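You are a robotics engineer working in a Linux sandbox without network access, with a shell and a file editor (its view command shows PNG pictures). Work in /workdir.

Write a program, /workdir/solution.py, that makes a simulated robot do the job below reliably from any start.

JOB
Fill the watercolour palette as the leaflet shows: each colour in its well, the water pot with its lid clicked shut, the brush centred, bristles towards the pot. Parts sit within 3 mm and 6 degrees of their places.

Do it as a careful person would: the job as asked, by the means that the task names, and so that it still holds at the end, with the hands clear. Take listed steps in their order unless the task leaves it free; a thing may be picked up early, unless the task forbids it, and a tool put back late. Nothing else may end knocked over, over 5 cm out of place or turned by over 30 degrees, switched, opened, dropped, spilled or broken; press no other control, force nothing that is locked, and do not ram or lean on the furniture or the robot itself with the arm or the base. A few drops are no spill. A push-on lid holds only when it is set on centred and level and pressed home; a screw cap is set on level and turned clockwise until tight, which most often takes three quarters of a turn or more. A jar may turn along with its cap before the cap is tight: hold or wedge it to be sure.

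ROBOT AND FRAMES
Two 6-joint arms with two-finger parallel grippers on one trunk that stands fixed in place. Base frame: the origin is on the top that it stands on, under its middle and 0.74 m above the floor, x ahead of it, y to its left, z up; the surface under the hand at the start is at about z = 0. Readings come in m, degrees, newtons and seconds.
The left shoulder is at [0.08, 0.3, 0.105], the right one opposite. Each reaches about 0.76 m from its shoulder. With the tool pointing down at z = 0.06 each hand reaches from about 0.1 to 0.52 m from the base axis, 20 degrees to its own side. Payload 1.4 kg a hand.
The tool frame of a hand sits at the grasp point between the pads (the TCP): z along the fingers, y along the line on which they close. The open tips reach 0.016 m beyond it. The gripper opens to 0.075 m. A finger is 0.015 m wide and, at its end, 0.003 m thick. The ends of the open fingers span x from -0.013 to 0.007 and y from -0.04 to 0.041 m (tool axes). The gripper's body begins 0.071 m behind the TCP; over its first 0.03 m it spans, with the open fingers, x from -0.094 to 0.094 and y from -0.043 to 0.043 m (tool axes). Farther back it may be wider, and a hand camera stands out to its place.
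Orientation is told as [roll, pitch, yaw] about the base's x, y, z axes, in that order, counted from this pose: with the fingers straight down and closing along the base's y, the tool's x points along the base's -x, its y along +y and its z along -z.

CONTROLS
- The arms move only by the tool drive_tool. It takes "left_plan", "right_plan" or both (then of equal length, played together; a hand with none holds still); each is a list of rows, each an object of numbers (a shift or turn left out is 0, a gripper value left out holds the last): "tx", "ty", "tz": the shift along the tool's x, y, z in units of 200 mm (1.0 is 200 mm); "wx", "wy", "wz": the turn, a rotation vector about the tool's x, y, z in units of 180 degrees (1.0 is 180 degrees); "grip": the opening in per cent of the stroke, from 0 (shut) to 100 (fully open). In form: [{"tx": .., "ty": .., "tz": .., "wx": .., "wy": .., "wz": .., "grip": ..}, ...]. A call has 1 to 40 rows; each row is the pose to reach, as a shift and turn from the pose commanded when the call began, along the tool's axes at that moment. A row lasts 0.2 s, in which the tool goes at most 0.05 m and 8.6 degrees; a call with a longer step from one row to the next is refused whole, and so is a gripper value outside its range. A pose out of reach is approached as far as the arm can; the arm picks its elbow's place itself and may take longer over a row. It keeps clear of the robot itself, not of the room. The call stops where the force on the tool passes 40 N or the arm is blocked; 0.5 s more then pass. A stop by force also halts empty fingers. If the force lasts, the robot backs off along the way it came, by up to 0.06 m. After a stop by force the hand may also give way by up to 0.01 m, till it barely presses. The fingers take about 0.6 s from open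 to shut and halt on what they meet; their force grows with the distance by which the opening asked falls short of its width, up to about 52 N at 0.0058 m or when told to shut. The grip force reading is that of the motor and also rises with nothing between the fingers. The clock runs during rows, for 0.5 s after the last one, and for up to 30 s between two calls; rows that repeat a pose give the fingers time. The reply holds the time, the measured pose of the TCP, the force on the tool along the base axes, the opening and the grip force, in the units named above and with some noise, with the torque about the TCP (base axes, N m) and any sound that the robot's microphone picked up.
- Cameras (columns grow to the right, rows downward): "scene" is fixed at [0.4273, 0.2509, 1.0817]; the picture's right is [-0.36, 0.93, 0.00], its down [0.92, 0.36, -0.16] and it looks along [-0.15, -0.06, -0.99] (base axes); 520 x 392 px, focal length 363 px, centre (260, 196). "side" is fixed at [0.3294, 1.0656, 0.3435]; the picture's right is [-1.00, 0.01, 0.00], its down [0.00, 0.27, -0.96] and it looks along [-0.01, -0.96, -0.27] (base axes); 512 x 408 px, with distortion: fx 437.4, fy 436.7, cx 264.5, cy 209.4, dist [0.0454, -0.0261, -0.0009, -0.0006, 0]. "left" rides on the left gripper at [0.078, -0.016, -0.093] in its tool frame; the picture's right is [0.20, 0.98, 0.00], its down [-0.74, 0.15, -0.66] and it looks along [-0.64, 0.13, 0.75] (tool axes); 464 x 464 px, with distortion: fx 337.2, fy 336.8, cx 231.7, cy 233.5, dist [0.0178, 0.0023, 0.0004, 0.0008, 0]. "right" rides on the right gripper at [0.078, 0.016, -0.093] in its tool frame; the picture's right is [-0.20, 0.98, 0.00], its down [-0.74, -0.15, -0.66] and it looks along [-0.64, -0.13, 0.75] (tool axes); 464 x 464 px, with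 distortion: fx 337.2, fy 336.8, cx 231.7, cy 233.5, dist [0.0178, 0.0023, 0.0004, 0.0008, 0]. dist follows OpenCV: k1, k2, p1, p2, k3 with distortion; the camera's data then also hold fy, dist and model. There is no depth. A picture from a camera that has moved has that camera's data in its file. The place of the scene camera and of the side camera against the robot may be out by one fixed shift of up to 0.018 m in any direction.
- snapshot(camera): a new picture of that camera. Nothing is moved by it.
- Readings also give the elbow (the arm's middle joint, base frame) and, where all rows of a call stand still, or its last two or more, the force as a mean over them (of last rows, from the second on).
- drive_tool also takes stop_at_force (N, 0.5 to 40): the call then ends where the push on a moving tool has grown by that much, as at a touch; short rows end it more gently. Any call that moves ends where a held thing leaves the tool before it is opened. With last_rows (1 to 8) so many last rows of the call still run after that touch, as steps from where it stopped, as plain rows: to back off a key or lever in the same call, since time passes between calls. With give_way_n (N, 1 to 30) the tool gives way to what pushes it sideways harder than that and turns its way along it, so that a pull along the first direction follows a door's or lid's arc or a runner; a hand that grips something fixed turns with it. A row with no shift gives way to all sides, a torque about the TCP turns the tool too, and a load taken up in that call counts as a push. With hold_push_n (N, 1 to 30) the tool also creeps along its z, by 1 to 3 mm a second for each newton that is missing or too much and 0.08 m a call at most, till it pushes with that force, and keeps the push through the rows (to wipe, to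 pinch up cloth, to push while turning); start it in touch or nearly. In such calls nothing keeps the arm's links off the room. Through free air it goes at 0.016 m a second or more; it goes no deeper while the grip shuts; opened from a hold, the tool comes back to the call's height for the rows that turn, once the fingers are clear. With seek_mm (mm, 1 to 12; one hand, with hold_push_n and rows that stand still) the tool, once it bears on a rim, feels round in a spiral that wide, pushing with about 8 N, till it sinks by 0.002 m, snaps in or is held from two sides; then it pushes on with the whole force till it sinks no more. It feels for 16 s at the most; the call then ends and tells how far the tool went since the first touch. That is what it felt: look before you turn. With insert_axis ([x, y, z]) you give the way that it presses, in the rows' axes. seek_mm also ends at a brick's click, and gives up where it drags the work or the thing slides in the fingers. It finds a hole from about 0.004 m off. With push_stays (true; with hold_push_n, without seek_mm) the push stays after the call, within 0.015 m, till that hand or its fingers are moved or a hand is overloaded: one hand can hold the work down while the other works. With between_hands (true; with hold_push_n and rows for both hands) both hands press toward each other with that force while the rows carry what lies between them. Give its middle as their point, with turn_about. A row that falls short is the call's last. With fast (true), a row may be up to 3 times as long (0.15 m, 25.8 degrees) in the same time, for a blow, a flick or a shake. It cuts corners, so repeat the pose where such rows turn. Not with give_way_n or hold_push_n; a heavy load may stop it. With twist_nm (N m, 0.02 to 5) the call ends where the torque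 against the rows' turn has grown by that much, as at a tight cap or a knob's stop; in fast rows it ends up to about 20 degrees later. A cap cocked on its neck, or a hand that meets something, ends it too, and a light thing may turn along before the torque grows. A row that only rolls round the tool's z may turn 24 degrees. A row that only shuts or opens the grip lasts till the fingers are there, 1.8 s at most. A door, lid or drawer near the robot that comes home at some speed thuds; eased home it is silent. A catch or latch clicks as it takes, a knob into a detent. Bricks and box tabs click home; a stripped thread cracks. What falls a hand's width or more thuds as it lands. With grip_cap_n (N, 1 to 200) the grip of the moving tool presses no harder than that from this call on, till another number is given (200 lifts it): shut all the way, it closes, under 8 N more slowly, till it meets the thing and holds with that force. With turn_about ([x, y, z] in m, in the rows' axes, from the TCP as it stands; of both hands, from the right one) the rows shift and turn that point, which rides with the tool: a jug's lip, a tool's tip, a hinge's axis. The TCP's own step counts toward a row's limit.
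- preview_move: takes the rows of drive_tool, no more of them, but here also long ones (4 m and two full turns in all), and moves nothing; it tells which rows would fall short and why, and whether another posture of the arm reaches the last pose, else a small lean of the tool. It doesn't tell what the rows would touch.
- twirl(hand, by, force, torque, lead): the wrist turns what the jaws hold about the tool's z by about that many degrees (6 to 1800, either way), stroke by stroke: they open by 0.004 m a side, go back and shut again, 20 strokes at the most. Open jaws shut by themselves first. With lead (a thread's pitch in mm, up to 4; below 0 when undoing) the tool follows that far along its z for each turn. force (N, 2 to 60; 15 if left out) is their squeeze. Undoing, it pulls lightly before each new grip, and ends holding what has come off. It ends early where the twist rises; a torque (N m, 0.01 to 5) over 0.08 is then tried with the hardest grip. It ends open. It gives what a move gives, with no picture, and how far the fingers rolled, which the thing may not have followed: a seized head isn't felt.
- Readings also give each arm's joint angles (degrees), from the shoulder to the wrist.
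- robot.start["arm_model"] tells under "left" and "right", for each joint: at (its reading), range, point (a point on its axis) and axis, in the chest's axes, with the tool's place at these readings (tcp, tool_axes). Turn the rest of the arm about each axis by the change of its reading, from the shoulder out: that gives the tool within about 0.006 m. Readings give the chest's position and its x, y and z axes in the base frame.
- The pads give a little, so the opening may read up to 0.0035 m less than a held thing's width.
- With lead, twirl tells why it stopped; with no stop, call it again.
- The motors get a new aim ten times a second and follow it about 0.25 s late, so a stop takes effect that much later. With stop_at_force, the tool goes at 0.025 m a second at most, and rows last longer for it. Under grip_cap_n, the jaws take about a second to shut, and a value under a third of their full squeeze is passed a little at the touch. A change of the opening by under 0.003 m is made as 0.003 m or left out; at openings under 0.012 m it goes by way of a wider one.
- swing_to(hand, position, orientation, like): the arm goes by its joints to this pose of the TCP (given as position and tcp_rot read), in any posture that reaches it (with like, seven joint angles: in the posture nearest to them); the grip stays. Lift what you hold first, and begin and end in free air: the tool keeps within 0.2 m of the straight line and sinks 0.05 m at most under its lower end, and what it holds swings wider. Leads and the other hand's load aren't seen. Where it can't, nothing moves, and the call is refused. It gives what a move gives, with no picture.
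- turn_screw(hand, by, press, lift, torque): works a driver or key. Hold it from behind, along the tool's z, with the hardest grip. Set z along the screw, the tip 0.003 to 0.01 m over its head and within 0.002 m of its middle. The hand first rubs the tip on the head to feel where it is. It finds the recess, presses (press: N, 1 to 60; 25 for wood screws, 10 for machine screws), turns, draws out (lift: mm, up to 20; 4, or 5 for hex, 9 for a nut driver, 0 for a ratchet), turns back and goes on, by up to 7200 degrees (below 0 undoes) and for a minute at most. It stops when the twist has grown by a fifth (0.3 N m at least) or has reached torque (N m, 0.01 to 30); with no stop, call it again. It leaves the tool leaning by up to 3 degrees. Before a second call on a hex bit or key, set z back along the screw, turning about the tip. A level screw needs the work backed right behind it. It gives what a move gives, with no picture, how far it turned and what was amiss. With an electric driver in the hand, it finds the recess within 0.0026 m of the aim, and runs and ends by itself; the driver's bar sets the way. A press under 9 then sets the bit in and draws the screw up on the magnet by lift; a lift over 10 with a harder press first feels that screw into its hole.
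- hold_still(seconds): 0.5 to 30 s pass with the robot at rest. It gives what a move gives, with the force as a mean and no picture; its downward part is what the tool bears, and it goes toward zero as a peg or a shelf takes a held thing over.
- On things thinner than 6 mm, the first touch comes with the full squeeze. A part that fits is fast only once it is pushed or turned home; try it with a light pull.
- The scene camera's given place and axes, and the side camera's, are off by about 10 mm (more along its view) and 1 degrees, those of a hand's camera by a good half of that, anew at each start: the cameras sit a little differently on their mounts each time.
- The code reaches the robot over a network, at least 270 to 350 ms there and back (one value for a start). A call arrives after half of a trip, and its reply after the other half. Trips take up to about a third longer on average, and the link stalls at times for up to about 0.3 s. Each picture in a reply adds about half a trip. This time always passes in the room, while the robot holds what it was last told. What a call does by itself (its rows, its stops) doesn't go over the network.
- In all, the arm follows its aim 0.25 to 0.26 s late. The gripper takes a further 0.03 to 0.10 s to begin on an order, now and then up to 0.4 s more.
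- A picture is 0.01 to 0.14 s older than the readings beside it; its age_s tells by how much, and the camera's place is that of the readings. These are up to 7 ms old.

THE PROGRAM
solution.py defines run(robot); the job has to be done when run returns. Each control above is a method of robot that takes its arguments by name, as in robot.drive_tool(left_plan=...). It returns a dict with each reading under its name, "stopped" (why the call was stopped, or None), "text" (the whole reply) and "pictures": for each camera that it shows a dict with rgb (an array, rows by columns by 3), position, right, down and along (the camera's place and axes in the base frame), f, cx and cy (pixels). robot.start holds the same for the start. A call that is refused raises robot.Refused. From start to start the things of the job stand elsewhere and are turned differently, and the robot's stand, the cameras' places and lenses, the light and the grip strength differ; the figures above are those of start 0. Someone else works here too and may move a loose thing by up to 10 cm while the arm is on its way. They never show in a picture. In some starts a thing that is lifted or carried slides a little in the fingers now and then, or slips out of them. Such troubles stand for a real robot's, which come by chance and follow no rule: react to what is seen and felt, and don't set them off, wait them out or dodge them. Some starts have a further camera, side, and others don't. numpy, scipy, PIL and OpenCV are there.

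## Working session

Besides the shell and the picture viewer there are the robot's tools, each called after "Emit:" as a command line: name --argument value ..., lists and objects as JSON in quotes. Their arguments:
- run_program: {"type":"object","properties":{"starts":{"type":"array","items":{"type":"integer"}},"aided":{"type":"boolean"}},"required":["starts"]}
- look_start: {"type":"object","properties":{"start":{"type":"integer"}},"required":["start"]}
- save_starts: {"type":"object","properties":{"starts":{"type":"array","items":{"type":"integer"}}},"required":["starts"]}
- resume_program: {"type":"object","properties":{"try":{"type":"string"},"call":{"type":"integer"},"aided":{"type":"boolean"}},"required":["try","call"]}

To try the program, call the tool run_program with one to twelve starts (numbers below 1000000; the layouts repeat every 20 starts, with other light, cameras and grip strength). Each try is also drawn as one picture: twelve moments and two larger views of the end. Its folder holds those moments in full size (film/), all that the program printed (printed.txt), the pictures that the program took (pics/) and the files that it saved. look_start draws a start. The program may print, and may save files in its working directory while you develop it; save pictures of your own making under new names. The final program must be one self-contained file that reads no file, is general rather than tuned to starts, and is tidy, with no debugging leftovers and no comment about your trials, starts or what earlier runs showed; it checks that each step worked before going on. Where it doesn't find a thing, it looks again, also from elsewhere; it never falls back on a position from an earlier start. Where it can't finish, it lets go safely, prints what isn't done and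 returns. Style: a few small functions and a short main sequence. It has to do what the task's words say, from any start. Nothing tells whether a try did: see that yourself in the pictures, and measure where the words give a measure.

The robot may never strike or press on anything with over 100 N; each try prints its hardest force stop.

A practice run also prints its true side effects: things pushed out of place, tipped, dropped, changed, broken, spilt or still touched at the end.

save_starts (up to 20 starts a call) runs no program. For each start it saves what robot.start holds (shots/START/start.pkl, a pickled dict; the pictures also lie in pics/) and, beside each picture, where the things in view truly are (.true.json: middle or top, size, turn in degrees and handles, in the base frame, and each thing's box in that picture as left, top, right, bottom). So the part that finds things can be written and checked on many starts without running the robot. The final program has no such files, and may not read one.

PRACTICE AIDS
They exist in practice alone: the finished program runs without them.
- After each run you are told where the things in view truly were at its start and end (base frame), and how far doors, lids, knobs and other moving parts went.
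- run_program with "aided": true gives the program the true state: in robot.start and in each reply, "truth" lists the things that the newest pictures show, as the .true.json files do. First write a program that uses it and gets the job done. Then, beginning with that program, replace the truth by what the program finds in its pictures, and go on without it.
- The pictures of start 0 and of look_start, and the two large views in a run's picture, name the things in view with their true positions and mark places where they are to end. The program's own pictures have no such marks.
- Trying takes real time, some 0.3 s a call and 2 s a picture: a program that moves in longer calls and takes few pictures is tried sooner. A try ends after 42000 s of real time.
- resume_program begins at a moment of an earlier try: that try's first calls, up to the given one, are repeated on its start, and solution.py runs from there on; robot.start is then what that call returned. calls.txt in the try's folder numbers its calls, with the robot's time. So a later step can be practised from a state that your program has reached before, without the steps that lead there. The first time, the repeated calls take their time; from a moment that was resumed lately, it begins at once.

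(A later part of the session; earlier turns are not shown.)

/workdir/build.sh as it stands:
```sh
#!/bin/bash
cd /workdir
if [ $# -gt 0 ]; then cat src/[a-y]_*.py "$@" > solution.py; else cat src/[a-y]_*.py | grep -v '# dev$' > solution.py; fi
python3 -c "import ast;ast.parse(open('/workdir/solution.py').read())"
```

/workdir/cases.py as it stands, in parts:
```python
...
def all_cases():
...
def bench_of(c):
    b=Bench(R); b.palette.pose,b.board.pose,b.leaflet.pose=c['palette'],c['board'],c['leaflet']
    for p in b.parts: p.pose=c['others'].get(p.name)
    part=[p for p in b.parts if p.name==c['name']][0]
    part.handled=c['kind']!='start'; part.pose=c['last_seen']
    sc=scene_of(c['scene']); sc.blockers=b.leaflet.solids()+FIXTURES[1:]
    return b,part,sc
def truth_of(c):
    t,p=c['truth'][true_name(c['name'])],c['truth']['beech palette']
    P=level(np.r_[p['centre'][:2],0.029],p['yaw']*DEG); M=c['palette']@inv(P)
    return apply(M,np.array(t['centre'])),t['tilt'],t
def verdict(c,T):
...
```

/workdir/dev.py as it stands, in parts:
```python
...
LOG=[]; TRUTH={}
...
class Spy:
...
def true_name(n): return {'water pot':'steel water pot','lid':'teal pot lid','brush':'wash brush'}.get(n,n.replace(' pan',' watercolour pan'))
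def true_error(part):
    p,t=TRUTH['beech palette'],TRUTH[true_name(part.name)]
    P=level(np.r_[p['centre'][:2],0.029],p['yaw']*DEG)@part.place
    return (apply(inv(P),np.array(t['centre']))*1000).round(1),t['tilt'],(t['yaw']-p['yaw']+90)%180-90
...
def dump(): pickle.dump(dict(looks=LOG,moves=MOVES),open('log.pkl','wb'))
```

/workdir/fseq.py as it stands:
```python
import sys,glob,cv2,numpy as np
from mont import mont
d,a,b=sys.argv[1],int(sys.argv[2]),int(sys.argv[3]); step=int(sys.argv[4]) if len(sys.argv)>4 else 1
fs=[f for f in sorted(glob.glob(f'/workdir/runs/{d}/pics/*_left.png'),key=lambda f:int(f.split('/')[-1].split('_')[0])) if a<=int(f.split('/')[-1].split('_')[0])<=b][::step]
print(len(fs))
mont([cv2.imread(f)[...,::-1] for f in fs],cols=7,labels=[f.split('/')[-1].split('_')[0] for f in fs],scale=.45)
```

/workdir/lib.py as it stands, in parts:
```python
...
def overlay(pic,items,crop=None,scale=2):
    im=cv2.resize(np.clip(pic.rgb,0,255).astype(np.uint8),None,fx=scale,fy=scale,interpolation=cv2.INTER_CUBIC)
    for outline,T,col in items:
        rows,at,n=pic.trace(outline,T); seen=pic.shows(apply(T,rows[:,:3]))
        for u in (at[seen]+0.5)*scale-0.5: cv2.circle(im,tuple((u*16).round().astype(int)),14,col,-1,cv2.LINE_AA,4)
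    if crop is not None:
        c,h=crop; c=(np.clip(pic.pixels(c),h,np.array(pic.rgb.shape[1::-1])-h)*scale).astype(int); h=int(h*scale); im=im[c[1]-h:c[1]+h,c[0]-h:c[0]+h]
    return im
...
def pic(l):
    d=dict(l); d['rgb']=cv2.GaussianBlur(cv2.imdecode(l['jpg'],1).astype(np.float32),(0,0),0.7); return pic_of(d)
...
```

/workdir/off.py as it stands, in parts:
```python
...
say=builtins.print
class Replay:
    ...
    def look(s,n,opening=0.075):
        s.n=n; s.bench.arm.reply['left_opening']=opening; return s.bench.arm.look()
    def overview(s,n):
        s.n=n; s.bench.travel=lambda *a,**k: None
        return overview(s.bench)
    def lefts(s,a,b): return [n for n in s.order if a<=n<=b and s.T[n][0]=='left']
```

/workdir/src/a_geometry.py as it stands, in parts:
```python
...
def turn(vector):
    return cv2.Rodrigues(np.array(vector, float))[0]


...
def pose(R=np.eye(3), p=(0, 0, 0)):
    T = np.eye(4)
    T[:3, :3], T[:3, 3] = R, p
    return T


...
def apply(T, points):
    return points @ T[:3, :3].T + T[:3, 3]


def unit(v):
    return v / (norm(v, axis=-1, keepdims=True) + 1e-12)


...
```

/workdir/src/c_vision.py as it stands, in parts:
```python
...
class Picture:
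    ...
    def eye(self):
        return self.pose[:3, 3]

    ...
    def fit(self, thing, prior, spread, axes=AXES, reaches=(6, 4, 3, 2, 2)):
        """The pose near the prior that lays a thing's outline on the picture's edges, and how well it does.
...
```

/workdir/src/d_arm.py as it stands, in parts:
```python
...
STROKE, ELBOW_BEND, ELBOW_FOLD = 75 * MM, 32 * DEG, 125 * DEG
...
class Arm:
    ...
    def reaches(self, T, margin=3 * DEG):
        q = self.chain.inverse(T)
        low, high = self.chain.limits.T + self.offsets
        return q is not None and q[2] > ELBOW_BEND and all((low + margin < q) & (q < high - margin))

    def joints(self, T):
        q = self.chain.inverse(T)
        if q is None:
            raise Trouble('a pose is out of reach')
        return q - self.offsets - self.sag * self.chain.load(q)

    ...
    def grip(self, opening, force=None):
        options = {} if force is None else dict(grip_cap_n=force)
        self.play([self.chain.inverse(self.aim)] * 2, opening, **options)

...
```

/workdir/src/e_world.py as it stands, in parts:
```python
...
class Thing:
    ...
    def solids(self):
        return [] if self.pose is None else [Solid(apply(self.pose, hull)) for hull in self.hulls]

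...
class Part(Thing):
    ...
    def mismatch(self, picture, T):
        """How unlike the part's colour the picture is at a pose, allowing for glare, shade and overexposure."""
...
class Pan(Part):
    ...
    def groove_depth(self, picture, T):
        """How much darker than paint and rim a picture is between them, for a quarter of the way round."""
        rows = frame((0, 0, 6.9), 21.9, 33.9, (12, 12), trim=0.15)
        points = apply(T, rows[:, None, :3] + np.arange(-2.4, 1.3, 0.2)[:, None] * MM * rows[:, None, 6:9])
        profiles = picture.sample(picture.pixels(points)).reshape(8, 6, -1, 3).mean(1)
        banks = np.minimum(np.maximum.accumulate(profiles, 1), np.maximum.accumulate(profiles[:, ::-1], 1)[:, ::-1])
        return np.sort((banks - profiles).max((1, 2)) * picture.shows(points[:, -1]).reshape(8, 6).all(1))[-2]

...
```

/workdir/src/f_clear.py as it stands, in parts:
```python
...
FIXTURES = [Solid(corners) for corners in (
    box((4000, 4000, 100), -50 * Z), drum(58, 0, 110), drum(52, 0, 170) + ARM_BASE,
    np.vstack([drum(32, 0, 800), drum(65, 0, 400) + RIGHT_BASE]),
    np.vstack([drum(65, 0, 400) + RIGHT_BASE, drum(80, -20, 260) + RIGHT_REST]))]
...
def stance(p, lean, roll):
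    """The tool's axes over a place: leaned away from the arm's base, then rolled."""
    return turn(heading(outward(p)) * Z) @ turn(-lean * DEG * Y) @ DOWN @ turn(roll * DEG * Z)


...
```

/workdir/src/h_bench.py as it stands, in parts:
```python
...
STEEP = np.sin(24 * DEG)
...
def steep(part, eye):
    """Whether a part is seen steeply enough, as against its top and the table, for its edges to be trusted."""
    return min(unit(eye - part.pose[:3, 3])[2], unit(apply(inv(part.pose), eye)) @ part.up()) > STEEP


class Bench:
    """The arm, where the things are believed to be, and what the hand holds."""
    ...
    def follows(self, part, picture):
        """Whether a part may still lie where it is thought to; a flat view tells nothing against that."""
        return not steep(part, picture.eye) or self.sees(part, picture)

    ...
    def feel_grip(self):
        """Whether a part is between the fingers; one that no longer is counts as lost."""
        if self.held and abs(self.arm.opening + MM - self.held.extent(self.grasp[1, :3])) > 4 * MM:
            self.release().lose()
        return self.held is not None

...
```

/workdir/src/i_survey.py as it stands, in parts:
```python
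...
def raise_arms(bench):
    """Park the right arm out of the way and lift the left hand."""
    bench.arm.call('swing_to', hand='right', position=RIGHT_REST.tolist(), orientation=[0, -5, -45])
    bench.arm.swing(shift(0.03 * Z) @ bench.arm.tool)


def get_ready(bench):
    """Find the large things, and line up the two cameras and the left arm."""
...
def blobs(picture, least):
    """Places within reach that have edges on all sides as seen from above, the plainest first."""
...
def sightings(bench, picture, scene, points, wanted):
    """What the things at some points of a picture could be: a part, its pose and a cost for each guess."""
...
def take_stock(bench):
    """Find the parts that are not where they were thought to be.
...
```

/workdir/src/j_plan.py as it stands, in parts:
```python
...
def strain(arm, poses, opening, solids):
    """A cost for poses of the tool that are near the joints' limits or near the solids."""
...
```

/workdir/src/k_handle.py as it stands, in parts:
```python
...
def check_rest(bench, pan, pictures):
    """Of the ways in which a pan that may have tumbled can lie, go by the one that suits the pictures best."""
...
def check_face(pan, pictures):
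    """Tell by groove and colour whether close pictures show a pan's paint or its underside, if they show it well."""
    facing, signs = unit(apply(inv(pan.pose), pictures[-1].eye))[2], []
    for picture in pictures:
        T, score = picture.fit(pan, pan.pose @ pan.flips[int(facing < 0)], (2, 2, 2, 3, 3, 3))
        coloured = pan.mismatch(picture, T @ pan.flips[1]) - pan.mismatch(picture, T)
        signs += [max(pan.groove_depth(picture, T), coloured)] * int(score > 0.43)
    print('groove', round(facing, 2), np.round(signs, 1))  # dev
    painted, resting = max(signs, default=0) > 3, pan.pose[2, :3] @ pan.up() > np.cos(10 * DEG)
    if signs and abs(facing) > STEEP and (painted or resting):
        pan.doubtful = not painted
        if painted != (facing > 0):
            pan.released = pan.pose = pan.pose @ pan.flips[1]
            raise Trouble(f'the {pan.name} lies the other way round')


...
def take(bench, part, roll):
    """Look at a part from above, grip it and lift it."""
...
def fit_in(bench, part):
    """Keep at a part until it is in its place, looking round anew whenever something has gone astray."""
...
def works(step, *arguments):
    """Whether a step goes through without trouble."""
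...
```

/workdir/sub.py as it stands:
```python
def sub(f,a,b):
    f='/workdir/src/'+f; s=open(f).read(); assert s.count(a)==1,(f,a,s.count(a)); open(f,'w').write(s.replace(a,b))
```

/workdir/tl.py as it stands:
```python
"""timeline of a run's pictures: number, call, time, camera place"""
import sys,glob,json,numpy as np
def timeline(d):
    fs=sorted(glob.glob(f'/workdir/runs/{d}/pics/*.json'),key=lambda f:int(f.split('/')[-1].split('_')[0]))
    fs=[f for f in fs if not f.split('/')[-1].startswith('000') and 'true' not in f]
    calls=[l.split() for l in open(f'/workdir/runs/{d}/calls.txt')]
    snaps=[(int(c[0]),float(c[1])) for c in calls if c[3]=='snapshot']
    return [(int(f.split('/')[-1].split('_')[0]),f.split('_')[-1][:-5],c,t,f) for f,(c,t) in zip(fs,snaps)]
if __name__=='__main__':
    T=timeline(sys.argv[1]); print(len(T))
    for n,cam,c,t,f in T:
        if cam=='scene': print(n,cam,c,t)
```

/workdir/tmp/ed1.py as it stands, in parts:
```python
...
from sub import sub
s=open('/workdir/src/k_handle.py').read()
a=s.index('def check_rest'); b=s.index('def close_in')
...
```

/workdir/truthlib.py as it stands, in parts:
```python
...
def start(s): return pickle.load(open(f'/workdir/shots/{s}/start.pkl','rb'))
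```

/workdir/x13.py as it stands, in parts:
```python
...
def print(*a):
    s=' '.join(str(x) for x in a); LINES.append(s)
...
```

```bash
cd /workdir; cat > t83.py <<'EOF'
from cases import *
import collections
C=all_cases(); cnt=collections.Counter()
for i,c in enumerate(C):
    b,part,sc=bench_of(c)
    cl=[l for l in c['close'] if l['tag']=='close_in'][1:]
    if not cl: continue
    fits=[f for l in c['close'] for f in l['fits'] if f['name']==part.name and f['score']>0.43]
    if not fits: continue
    pics=[pic(l) for l in cl]
    right=[T for T in (fits[-1]['T'],fits[-1]['T']@part.flips[1]) if verdict(c,T)=='ok']
    if len(right)!=1: cnt['unlabelled']+=1; continue
    for wrong in (0,1):
        part.pose=right[0]@part.flips[wrong]; part.released=part.pose; part.doubtful=True
        for p in pics: b.follows(part,p)
        for p in pics: p.blockers=b.solids(part,b.board)[len(FIXTURES):]
        before=verdict(c,part.pose)
        if not steep(part,pics[-1].eye): cnt['flat view',before]+=1; continue
        facing=unit(apply(inv(right[0]),pics[-1].eye))[2]
        sg=[]
        for p in pics:
            f2=unit(apply(inv(part.pose),pics[-1].eye))[2]
            T,s=p.fit(part,part.pose@part.flips[int(f2<0)],(2,2,2,3,3,3)); sg.append((round(s,2),round(float(part.groove_depth(p,T)),1),round(float(part.mismatch(p,T@part.flips[1])-part.mismatch(p,T)),1)))
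        try: check_face(part,pics)
        except Trouble: pass
        after=verdict(c,part.pose); key=('paint' if facing>STEEP else 'under' if facing<-STEEP else 'edge',before,after,'doubt' if part.doubtful else 'sure')
        cnt[key]+=1
        if key[2]!='ok' or (key[0]=='paint' and part.doubtful) or (key[0]=='under' and max(max(s[1:]) for s in sg)>1.5) or (key[0]=='paint' and max(max(s[1:]) for s in sg)<6): print(i,c['start'],c['name'],round(truth_of(c)[1]),round(facing,2),key,sg)
for k in sorted(cnt,key=str): print(k,cnt[k])
EOF
timeout 570 python3 t83.py
```

```text
2 106 pink pan 90 -0.07 ('edge', 'flip', 'flip', 'doubt') [(np.float64(0.9), 2.7, -0.3), (np.float64(0.62), 0.1, -0.1), (np.float64(0.9), 4.6, -0.5)]
6 106 orange pan 90 0.33 ('edge', 'flip', 'flip', 'doubt') [(np.float64(0.59), 4.3, 0.2), (np.float64(0.48), 2.0, -3.1)]
9 106 purple pan 90 -0.85 ('under', 'ok', 'flip', 'sure') [(np.float64(0.43), 6.0, -0.2), (np.float64(0.44), 4.8, -0.3), (np.float64(0.43), 8.5, -0.3)]
9 106 purple pan 90 -0.85 ('under', 'flip', 'flip', 'sure') [(np.float64(0.43), 6.0, -0.2), (np.float64(0.44), 4.8, -0.3), (np.float64(0.43), 8.5, -0.3)]
12 106 brown pan 90 0.23 ('edge', 'flip', 'flip', 'doubt') [(np.float64(0.6), 0.2, 0.0), (np.float64(0.63), 0.8, -0.4)]
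15 110 pink pan 90 0.03 ('edge', 'flip', 'flip', 'doubt') [(np.float64(0.88), 1.5, 0.9), (np.float64(0.86), 4.7, -2.2)]
23 110 brown pan 0 0.76 ('paint', 'rest', 'rest', 'doubt') [(np.float64(0.43), 40.9, 6.5), (np.float64(0.39), 29.3, 7.2)]
28 28 pink pan 0 0.99 ('paint', 'rest', 'rest', 'sure') [(np.float64(0.51), 44.5, 1.5), (np.float64(0.48), 47.0, 2.4)]
28 28 pink pan 0 0.99 ('paint', 'flip', 'flip', 'doubt') [(np.float64(0.25), 45.7, 1.4), (np.float64(0.24), 35.7, 2.2)]
30 28 pink pan 90 -0.07 ('edge', 'flip', 'flip', 'doubt') [(np.float64(0.89), 3.2, -0.4), (np.float64(0.85), 1.0, -0.3)]
32 28 orange pan 90 -0.02 ('edge', 'flip', 'flip', 'doubt') [(np.float64(0.84), 1.8, 0.4), (np.float64(0.74), 5.1, 0.1)]
35 28 red pan 90 -0.66 ('under', 'flip', 'flip', 'doubt') [(np.float64(0.21), 0.2, -12.9), (np.float64(0.21), 0.5, -12.8)]
38 28 brown pan 90 -0.72 ('under', 'place', 'place', 'doubt') [(np.float64(0.37), 1.8, 2.1), (np.float64(0.32), 0.0, 2.1), (np.float64(0.33), 0.8, 2.0)]
38 28 brown pan 90 -0.72 ('under', 'flip', 'flip', 'doubt') [(np.float64(0.08), 1.8, -19.4), (np.float64(0.09), 2.5, -14.1), (np.float64(0.11), 13.4, -18.7)]
54 61 pink pan 90 0.54 ('paint', 'ok', 'ok', 'doubt') [(np.float64(0.5), 11.9, 6.1), (np.float64(0.45), 31.5, 6.7), (np.float64(0.46), 21.7, 6.7)]
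54 61 pink pan 90 0.54 ('paint', 'ok', 'ok', 'doubt') [(np.float64(0.5), 12.0, 6.1), (np.float64(0.45), 31.5, 6.7), (np.float64(0.46), 21.7, 6.7)]
61 61 brown pan 90 0.16 ('edge', 'rest', 'rest', 'doubt') [(np.float64(0.6), 1.0, -0.3), (np.float64(0.59), 2.7, -0.1), (np.float64(0.58), 2.8, -0.2)]
61 61 brown pan 90 0.16 ('edge', 'rest', 'rest', 'doubt') [(np.float64(0.61), 1.2, -0.3), (np.float64(0.58), 1.2, -0.2), (np.float64(0.58), 2.7, -0.2)]
64 61 green pan 90 0.34 ('edge', 'rest', 'rest', 'doubt') [(np.float64(0.66), 0.1, -0.0), (np.float64(0.56), 0.2, -0.1)]
64 61 green pan 90 0.34 ('edge', 'rest', 'rest', 'doubt') [(np.float64(0.65), 0.2, -0.0), (np.float64(0.56), 0.2, -0.1)]
69 62 orange pan 0 0.99 ('paint', 'rest', 'rest', 'sure') [(np.float64(0.54), 33.0, 8.3), (np.float64(0.52), 32.4, 10.8), (np.float64(0.53), 30.2, 11.0)]
70 62 orange pan 90 0.12 ('edge', 'flip', 'flip', 'doubt') [(np.float64(0.68), 0.3, -0.1), (np.float64(0.58), 2.5, -0.2)]
75 62 blue pan 90 0.04 ('edge', 'flip', 'flip', 'doubt') [(np.float64(0.88), 0.9, 0.2), (np.float64(0.88), 14.3, -4.4)]
78 62 purple pan 90 0.43 ('paint', 'ok', 'ok', 'doubt') [(np.float64(0.62), 4.7, -0.6), (np.float64(0.62), 9.8, -0.9)]
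78 62 purple pan 90 0.43 ('paint', 'flip', 'flip', 'doubt') [(np.float64(0.52), 8.7, -0.7), (np.float64(0.63), 9.5, -0.9)]
96 89 green pan 90 0.44 ('paint', 'ok', 'ok', 'doubt') [(np.float64(0.63), 3.1, 3.0), (np.float64(0.61), 5.7, 2.9), (np.float64(0.61), 1.5, 2.9)]
96 89 green pan 90 0.44 ('paint', 'flip', 'flip', 'doubt') [(np.float64(0.26), 0.9, -9.0), (np.float64(0.23), 2.1, -7.2), (np.float64(0.23), 0.9, -8.1)]
99 97 pink pan 90 0.35 ('edge', 'flip', 'flip', 'doubt') [(np.float64(0.22), 0.0, -1.3), (np.float64(0.71), 38.7, -1.0), (np.float64(0.64), 8.2, -1.2)]
105 97 yellow pan 90 0.44 ('paint', 'ok', 'ok', 'doubt') [(np.float64(0.69), 16.5, 7.7), (np.float64(0.65), 18.3, 7.8), (np.float64(0.67), 25.2, 7.7)]
105 97 yellow pan 90 0.44 ('paint', 'ok', 'ok', 'doubt') [(np.float64(0.65), 20.0, -1.1), (np.float64(0.6), 22.5, -1.2), (np.float64(0.42), 6.0, 7.2)]
109 97 purple pan 90 -0.19 ('edge', 'flip', 'flip', 'doubt') [(np.float64(0.58), 1.1, -0.3), (np.float64(0.57), 0.9, -0.5), (np.float64(0.6), 0.2, -0.4)]
('edge', 'flip', 'flip', 'doubt') 10
('edge', 'ok', 'ok', 'doubt') 10
('edge', 'rest', 'rest', 'doubt') 4
('flat view', 'flip') 37
('flat view', 'ok') 37
('paint', 'flip', 'flip', 'doubt') 3
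('paint', 'flip', 'ok', 'sure') 1
('paint', 'ok', 'ok', 'doubt') 6
('paint', 'ok', 'ok', 'sure') 27
('paint', 'rest', 'rest', 'doubt') 1
('paint', 'rest', 'rest', 'sure') 2
('under', 'flip', 'flip', 'doubt') 2
('under', 'flip', 'flip', 'sure') 1
('under', 'flip', 'ok', 'doubt') 1
('under', 'ok', 'flip', 'sure') 1
('under', 'ok', 'ok', 'doubt') 2
('under', 'place', 'place', 'doubt') 1
unlabelled 1
```

```bash
cd /workdir; cat > t84.py <<'EOF'
from cases import *
C=all_cases(); ims=[]
for i in (9,23,28,69,78,96,35,38):
    c=C[i]; b,part,sc=bench_of(c)
    cl=[l for l in c['close'] if l['tag']=='close_in'][1:]
    fits=[f for l in c['close'] for f in l['fits'] if f['name']==part.name and f['score']>0.43]
    T=[T for T in (fits[-1]['T'],fits[-1]['T']@part.flips[1]) if verdict(c,T)=='ok'][0]
    p=pic(cl[-1]); print(i,np.degrees(np.arccos(T[2,2])).round(),[round(f['score'],2) for f in fits])
    ims.append(cv2.resize(overlay(p,[(part.outline,T,(255,0,0))],(T[:3,3],100),2),(400,400)))
cv2.imwrite('tmp/a.png',np.vstack([np.hstack(ims[:4]),np.hstack(ims[4:])])[...,::-1])
EOF
python3 t84.py
```

```text
9 90.0 [np.float64(0.74), np.float64(0.56), np.float64(0.47), np.float64(0.45), np.float64(0.46)]
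23 2.0 [np.float64(0.67), np.float64(0.79), np.float64(0.77), np.float64(0.63), np.float64(0.46)]
28 2.0 [np.float64(0.75), np.float64(0.93), np.float64(0.93), np.float64(0.95), np.float64(0.86)]
69 2.0 [np.float64(0.79), np.float64(0.92), np.float64(0.92), np.float64(0.93), np.float64(0.92), np.float64(0.84)]
78 90.0 [np.float64(0.8), np.float64(0.75), np.float64(0.75), np.float64(0.72), np.float64(0.63)]
96 89.0 [np.float64(0.87), np.float64(0.77), np.float64(0.74), np.float64(0.7), np.float64(0.71), np.float64(0.65)]
35 90.0 [np.float64(0.72), np.float64(0.88), np.float64(0.81), np.float64(0.81), np.float64(0.88)]
38 92.0 [np.float64(0.73), np.float64(0.75), np.float64(0.72), np.float64(0.65), np.float64(0.59), np.float64(0.54)]
```

View /workdir/tmp/a.png

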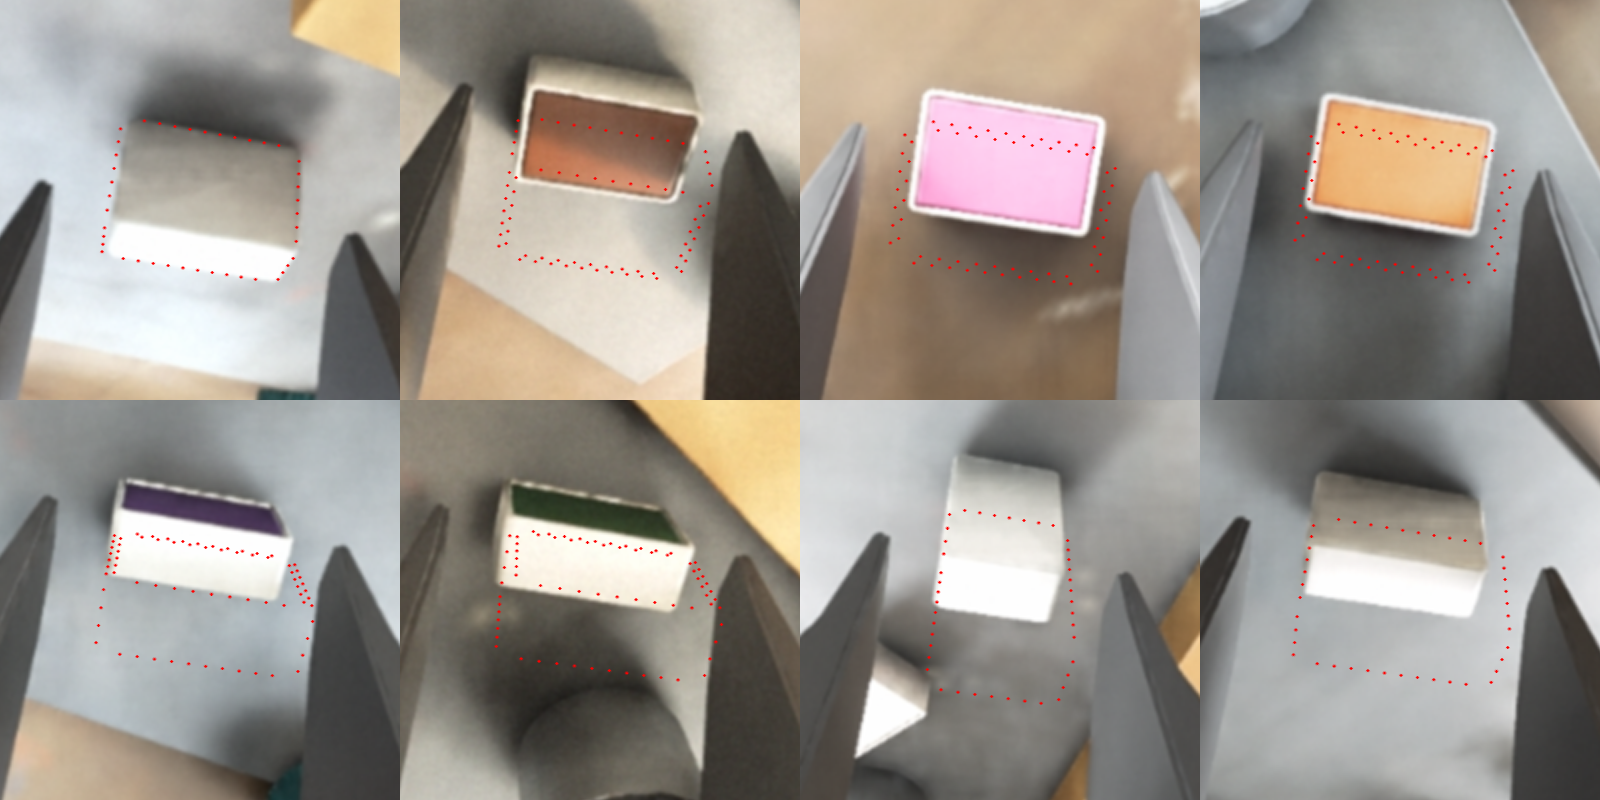

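```bash
cd /workdir; sed -i "s/fits=\[f for l in c\['close'\] for f/fits=[f for l in c['close'] if l['tag']!='take' for f/" t83.py; sed -i "s/sg.append((round(s,2)/sg.append((round(float(s),2)/; s/if key\[2\]!='ok' or .*: print/if key[0]!='edge' and not wrong or key[0]!='edge' and key[2]!='ok': print/" t83.py; timeout 570 python3 t83.py
```

```text
9 106 purple pan 90 -0.85 ('under', 'ok', 'flip', 'sure') [(0.43, 6.0, -0.2), (0.44, 4.8, -0.3), (0.43, 8.5, -0.3)]
9 106 purple pan 90 -0.85 ('under', 'flip', 'flip', 'sure') [(0.43, 6.0, -0.2), (0.44, 4.8, -0.3), (0.43, 8.5, -0.3)]
23 110 brown pan 0 0.82 ('paint', 'ok', 'ok', 'sure') [(0.82, 48.4, 13.1), (0.75, 43.0, 9.0)]
26 110 black pan 90 0.49 ('paint', 'ok', 'ok', 'sure') [(0.64, 2.4, 6.9), (0.62, 3.6, 6.8), (0.62, 1.9, 6.9)]
28 28 pink pan 0 1.0 ('paint', 'ok', 'ok', 'sure') [(0.86, 48.6, 1.5), (0.87, 45.7, 2.1)]
35 28 red pan 90 -0.59 ('under', 'ok', 'ok', 'doubt') [(0.54, 0.9, -4.3), (0.52, 0.5, -4.6)]
38 28 brown pan 90 -0.62 ('under', 'ok', 'ok', 'doubt') [(0.45, 0.2, 1.7), (0.39, 1.6, 1.6), (0.38, 4.0, 1.7)]
38 28 brown pan 90 -0.62 ('under', 'flip', 'flip', 'sure') [(0.47, 0.3, 1.8), (0.47, 3.0, 1.8), (0.5, 1.7, 1.9)]
41 5 pink pan 90 0.63 ('paint', 'ok', 'ok', 'sure') [(0.82, 27.0, 5.9), (0.76, 30.5, 6.0)]
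45 5 orange pan 90 0.5 ('paint', 'ok', 'ok', 'sure') [(0.7, 29.0, 9.3), (0.64, 39.2, 9.9), (0.68, 29.7, 9.2)]
48 5 red pan 90 0.52 ('paint', 'ok', 'ok', 'sure') [(0.72, 14.3, 7.6), (0.64, 11.2, 7.5), (0.65, 17.5, 7.7)]
54 61 pink pan 90 0.46 ('paint', 'ok', 'ok', 'sure') [(0.67, 19.4, 6.7), (0.69, 28.8, 6.7), (0.65, 17.3, 6.8)]
67 62 pink pan 90 0.46 ('paint', 'ok', 'ok', 'sure') [(0.68, 26.6, 5.2), (0.69, 24.3, 5.4), (0.63, 27.4, 5.0)]
69 62 orange pan 0 0.99 ('paint', 'ok', 'ok', 'sure') [(0.9, 33.3, 7.1), (0.9, 31.0, 7.6), (0.9, 31.2, 7.4)]
80 89 pink pan 0 0.98 ('paint', 'ok', 'ok', 'sure') [(0.76, 45.0, 5.4), (0.78, 50.0, 5.5), (0.76, 45.4, 5.5)]
82 89 pink pan 90 0.54 ('paint', 'ok', 'ok', 'sure') [(0.7, 13.0, 4.7), (0.59, 20.7, 5.0), (0.68, 19.0, 5.2)]
85 89 orange pan 0 0.82 ('paint', 'ok', 'ok', 'sure') [(0.71, 56.5, 11.4), (0.69, 71.2, 13.8)]
87 89 orange pan 90 -0.64 ('under', 'ok', 'ok', 'doubt') [(0.52, 0.5, -2.9), (0.51, 0.9, -2.9)]
89 89 white pan 0 0.77 ('paint', 'ok', 'ok', 'sure') [(0.76, 29.7, 0.1), (0.73, 29.7, -0.0)]
94 89 green pan 16 0.98 ('paint', 'ok', 'ok', 'sure') [(0.79, 32.4, 5.9), (0.81, 29.2, 6.0)]
95 89 green pan 90 0.54 ('paint', 'ok', 'ok', 'sure') [(0.53, 2.8, 3.5), (0.49, 3.2, 3.6), (0.47, 4.7, 3.6)]
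102 97 orange pan 90 0.51 ('paint', 'ok', 'ok', 'sure') [(0.67, 11.9, 8.0), (0.67, 19.5, 8.0), (0.67, 12.5, 8.7)]
107 97 purple pan 17 0.89 ('paint', 'ok', 'ok', 'sure') [(0.77, 18.9, 5.6), (0.73, 20.9, 5.3)]
110 97 purple pan 90 0.51 ('paint', 'ok', 'ok', 'sure') [(0.7, 10.0, 3.8), (0.69, 12.5, 3.9), (0.66, 9.3, 4.0)]
('edge', 'flip', 'flip', 'doubt') 11
('edge', 'ok', 'ok', 'doubt') 18
('edge', 'rest', 'rest', 'doubt') 1
('flat view', 'flip') 37
('flat view', 'ok') 37
('paint', 'flip', 'ok', 'sure') 2
('paint', 'ok', 'ok', 'sure') 34
('under', 'flip', 'flip', 'sure') 2
('under', 'flip', 'ok', 'doubt') 1
('under', 'ok', 'flip', 'sure') 1
('under', 'ok', 'ok', 'doubt') 4
```

```bash
cd /workdir; grep -h -B1 "^groove" runs/0*/log.txt | grep -v '^--' | cut -c1-120 | paste - - | awk '{print}' | cut -c1-200 | tail -70
```

```text
take white pan 31.6 (0, -50, (-20, 0), 0, 20)	groove 0.89 [np.float64(0.38), np.float64(0.25)] []
   mismatch 0.6	groove 0.8 [np.float64(0.53), np.float64(0.48)] [0. 0.]
   mismatch 0.4	groove 0.8 [np.float64(0.57), np.float64(0.56), np.float64(0.56)] [0. 0. 0.]
   mismatch 0.8	groove 0.63 [np.float64(0.59), np.float64(0.55)] [0.2 2.2]
   mismatch 0.9	groove 0.81 [np.float64(0.54), np.float64(0.5)] [0. 0.]
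   mismatch 0.2	groove -0.99 [np.float64(0.49), np.float64(0.5), np.float64(0.57)] [0.1 0.1 0. ]
   mismatch 0.6	groove 0.81 [np.float64(0.44), np.float64(0.46), np.float64(0.47)] [0. 0.]
   mismatch 1.4	groove -0.45 [np.float64(0.63), np.float64(0.6)] [17.9 22. ]
   mismatch 0.2	groove 0.83 [np.float64(0.55), np.float64(0.46)] [0.2 0.7]
   mismatch 0.2	groove 0.71 [np.float64(0.63), np.float64(0.6)] [9.4 8.7]
   mismatch 0.3	groove 0.83 [np.float64(0.64), np.float64(0.66), np.float64(0.67)] [20.5 26.4 28.5]
take white pan 38.1 (2, -50, (0, 0), 3, 20)	groove 0.98 [np.float64(0.58), np.float64(0.46)] [0.2 0.1]
   mismatch 0.5	groove 0.83 [np.float64(0.57), np.float64(0.54)] [0.2 0.2]
take white pan 24.9 (0, -55, (-10, 0), 0, 20)	groove 0.94 [np.float64(0.41), np.float64(0.38), np.float64(0.38)] []
   mismatch 1.0	groove 0.81 [np.float64(0.55), np.float64(0.5)] [0.1 0. ]
   mismatch 0.8	groove 0.82 [np.float64(0.55), np.float64(0.5), np.float64(0.55)] [0.2 0.3 0.2]
   mismatch 1.2	groove 0.81 [np.float64(0.55), np.float64(0.48)] [0.  0.1]
face check: up [0. 0. 1.] true tilt 180 look 38	groove 0.81 [80. 77.] [0.1 0. ]
face check: up [-0.  0. -1.] true tilt 180 look 42	groove -0.17 [53. 59.] [0. 0.]
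face check: up [ 1.  0. -0.] true tilt 90 look 48	groove 0.89 [48. 55.] [13.7]
face check: up [ 1.  -0.1  0. ] true tilt 90 look 54	groove 0.98 [72. 69.] [0.7 1.1]
face check: up [-1. -0.  0.] true tilt 90 look 58	groove 0.96 [39. 29.] []
face check: up [0. 0. 1.] true tilt 0 look 65	groove 0.83 [80. 76. 78.] [33.1 40.9 35.6]
face check: up [0. 0. 1.] true tilt 180 look 35	groove 0.81 [81. 81.] [0.5 0. ]
face check: up [ 0. -0. -1.] true tilt 180 look 40	groove -0.34 [69. 64. 66.] [0.  0.4 1.9]
face check: up [ 1. -0. -0.] true tilt 90 look 46	groove -0.17 [86. 84.] [0.4 0.5]
face check: up [0. 0. 1.] true tilt 0 look 52	groove 0.81 [73. 71.] [9.7 6.7]
face check: up [0. 0. 1.] true tilt 180 look 37	groove 0.82 [79. 78.] [0. 0.]
face check: up [-0.  0. -1.] true tilt 180 look 41	groove -0.2 [47. 54.] [0.4]
face check: up [-1. -0.  0.] true tilt 90 look 61	groove 1.0 [66. 40.] [33.7]
face check: up [0. 0. 1.] true tilt 0 look 74	groove 0.82 [82. 83.] [10.8 14.3]
face check: up [1. 0. 0.] true tilt 90 look 47	groove 0.99 [25. 54.] [3.5]
face check: up [0. 0. 1.] true tilt 180 look 59	groove 0.8 [82. 78. 78.] [0.1 0.  0.1]
face check: up [-0.  0. -1.] true tilt 180 look 64	groove -0.32 [84. 85. 84.] [0.6 1.3 0.7]
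face check: up [-1. -0. -0.] true tilt 90 look 71	groove -0.51 [92. 91. 90.] [0.1 0.2 0.3]
face check: up [0. 0. 1.] true tilt 0 look 77	groove 0.8 [80. 82.] [23.6 29.5]
face check: up [0. 0. 1.] true tilt 180 look 74	groove 0.82 [54. 50.] [0. 0.]
face check: up [ 1.  -0.1 -0.1] true tilt 90 look 155	groove -0.09 [87. 87. 87.] [1.5 0.8 0. ]
face check: up [0. 0. 1.] true tilt 0 look 49	groove 0.8 [66. 70.] [39.  50.2]
face check: up [-1.  -0.  -0.3] true tilt 180 look 101	groove -0.69 [25. 37. 39.] []
face check: up [-1.   0.1  0. ] true tilt 180 look 152	groove -0.13 [71. 71. 70.] [0.2 0.5 1. ]
face check: up [-1.  0.  0.] true tilt 180 look 247	groove 0.73 [48. 45.] [1.1 8.4]
face check: up [0. 0. 1.] true tilt 180 look 66	groove 0.81 [59. 65.] [ 8.9 16.8]
face check: up [0. 0. 1.] true tilt 180 look 48	groove 0.82 [52. 48. 48.] [0.5 0.4 0.3]
face check: up [-1.  -0.1 -0. ] true tilt 90 look 87	groove 0.0 [79. 69. 80.] [0.2 0.2 0.1]
face check: up [0. 0. 1.] true tilt 0 look 93	groove 0.82 [78. 75.] [31.1 44.3]
face check: up [0. 0. 1.] true tilt 180 look 46	groove 0.82 [50. 50.] [0.6 0.9]
face check: up [-1.  0. -0.] true tilt 90 look 56	groove -0.16 [89. 88.] [0.3 1.9]
face check: up [0. 0. 1.] true tilt 0 look 62	groove 0.82 [77. 80.] [37.6 38.7]
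```

```bash
cd /workdir; python3 - <<'EOF'
from sub import sub
sub('k_handle.py','''        signs += [max(pan.groove_depth(picture, T), coloured)] * int(score > 0.43)
''','''        if score > 0.43:
            signs.append(max(coloured, pan.groove_depth(picture, T) if score > 0.55 else 0))
''')
EOF
timeout 570 python3 t83.py | tail -12; python3 fseq.py 029_start110 1868 1891
```

```text
102 97 orange pan 90 0.51 ('paint', 'ok', 'ok', 'sure') [(0.67, 11.9, 8.0), (0.67, 19.5, 8.0), (0.67, 12.5, 8.7)]
107 97 purple pan 17 0.89 ('paint', 'ok', 'ok', 'sure') [(0.77, 18.9, 5.6), (0.73, 20.9, 5.3)]
110 97 purple pan 90 0.51 ('paint', 'ok', 'ok', 'sure') [(0.7, 10.0, 3.8), (0.69, 12.5, 3.9), (0.66, 9.3, 4.0)]
('edge', 'flip', 'flip', 'doubt') 11
('edge', 'ok', 'ok', 'doubt') 18
('edge', 'rest', 'rest', 'doubt') 1
('flat view', 'flip') 37
('flat view', 'ok') 37
('paint', 'flip', 'ok', 'sure') 2
('paint', 'ok', 'ok', 'sure') 34
('under', 'flip', 'ok', 'doubt') 3
('under', 'ok', 'ok', 'doubt') 5
6
```

View /workdir/tmp/a.png

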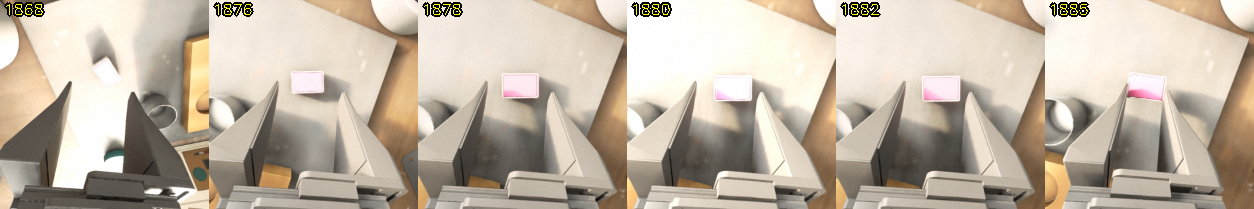

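```bash
cd /workdir; cat > t85.py <<'EOF'
from off import *
r=Replay('029_start110'); b=r.bench
scenes=[n for n in r.order if r.T[n][0]=='scene' and n<1868]; sc=r.overview(scenes[-1]); say(scenes[-1], r.lefts(scenes[-1],1900))
pink=b.parts[4]
p=r.look(1868,0.055); pts=[x for x in blobs(p,14) if norm(x-p.eye)<0.3]
pink.released=np.eye(4)
S=sorted(sightings(b,p,sc,pts,[pink]),key=lambda s:s[2])
for _,T,c in S[:5]: say(T[:3,3],T[2,:3],round(c,1))
for up in (np.eye(4),pose(turn(np.pi*Y)),pose(turn(np.pi/2*X))):
    pink.pose=S[0][1]; pink.released=pose(up[:3,:3],S[0][1][:3,3])
    check_rest(b,pink,[r.look(r.lefts(0,1867)[-1]),r.look(1868,0.055)]); say('rest',up[2,:3],pink.pose[:3,3],pink.pose[2,:3])
    pics=[r.look(n,0.055) for n in (1876,1878,1880,1882)]
    say([b.follows(pink,q) for q in pics],pink.pose[2,:3]); pink.doubtful=True
    for q in pics[1:]:
        facing=unit(apply(inv(pink.pose),q.eye))[2]
        T,s=q.fit(pink,pink.pose@pink.flips[int(facing<0)],(2,2,2,3,3,3)); say('  ',round(s,2),pink.groove_depth(q,T),pink.mismatch(q,T@pink.flips[1])-pink.mismatch(q,T))
    say(works(check_face,pink,pics[1:]),pink.doubtful,pink.pose[2,:3])
EOF
timeout 570 python3 t85.py
```

```text
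1779 [1781, 1783, 1785, 1787, 1789, 1791, 1793, 1795, 1797, 1799, 1801, 1803, 1805, 1807, 1809, 1811, 1813, 1815, 1817, 1819, 1821, 1823, 1825, 1827, 1829, 1831, 1833, 1835, 1837, 1839, 1842, 1844, 1846, 1848, 1850, 1852, 1854, 1856, 1858, 1860, 1862, 1864, 1866, 1868, 1876, 1878, 1880, 1882, 1885, 1895, 1897, 1899]
[0.15 0.05 0.03] [-0.1  1.  -0. ] 13.2
[0.15 0.05 0.03] [0.1 1.  0. ] 14.3
rest [0. 0. 1.] [0.16 0.04 0.02] [0.01 0.   1.  ]
[True, True, True, True] [0. 0. 1.]
   0.87 41.806152 -0.6854930716595693
   0.75 36.285004 -1.6941220572577083
   0.81 29.443039 -1.0401885268219533
True False [0. 0. 1.]
rest [-0.  0. -1.] [0.16 0.04 0.02] [-0.01  0.   -1.  ]
[True, True, True, True] [ 0.02 -0.04 -1.  ]
   0.8 41.6326 -0.6848039663526622
   0.76 36.087265 -1.7005771070201492
   0.81 29.429092 -1.0342747309645022
check_face: the pink pan lies the other way round
False False [-0.02 -0.04  1.  ]
rest [0. 1. 0.] [0.16 0.05 0.03] [-0.01  1.    0.03]
[True, True, True, True] [-0.17  0.93 -0.33]
   0.47 22.250214 -0.4434223442919336
   0.47 20.680008 -1.7486966659159195
   0.52 23.531296 -0.9224357066132804
True True [-0.17  0.93 -0.33]
```

```bash
cd /workdir; cat > x14.py <<'EOF'
# practice only: let pans fall from a height, then let the program find them and put them in
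import builtins, traceback
LINES=[]
def print(*a):
    s=' '.join(str(x) for x in a); LINES.append(s)
def drop(bench,part,rng):
    take(bench,part,0)
    for _ in range(30):
        p=apply(bench.board.pose,np.r_[rng.uniform(-0.22,0.22),rng.uniform(-0.09,0.09),rng.uniform(0.05,0.09)])
        T=pose(stance(p,rng.uniform(-25,45),rng.uniform(-90,90)),p)
        if bench.arm.reaches(T) and bench.arm.joints(T)[2]<ELBOW_FOLD and strain(bench.arm,[T],0.05,bench.solids(part))<3 and works(bench.travel,T): break
    bench.arm.grip(0.06); bench.feel_grip()
def run(robot):
    try:
        bench=Bench(Spy(robot)); raise_arms(bench); get_ready(bench); take_stock(bench)
        rng=np.random.default_rng(int(robot.start['left_position'][1]*1e5))
        for index in [4,0,2,1,int(rng.choice([3,5,6])),int(rng.choice([7,8,9]))]:
            part=bench.parts[index]; bench.grasps_tried=[]
            if part.pose is None: works(take_stock,bench)
            if part.pose is None: continue
            if works(drop,bench,part,rng):
                overview(bench); t=TRUTH.get(true_name(part.name),{}); print('--- dropped',part.name,'tilt',t.get('tilt'),'off',np.round(1000*(np.array(t['centre'])-part.released[:3,3])),'t',bench.arm.reply['t'],'look',len(LOG))
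            fit_in(bench,part); works(bench.view,apply(bench.palette.pose,part.place[:3,3]),0.17)
            print('== done',part.done,bench.arm.reply['t'],true_error(part))
    except Exception: print(traceback.format_exc())
    finally:
        dump(); open('log.txt','w').write('\n'.join(LINES)+'\n')
        builtins.print('\n'.join([l[:110] for l in LINES if l.startswith(('---','==','Trace','  File'))])[:1300])
EOF
./build.sh dev.py x14.py
```

```text
(no output)
```

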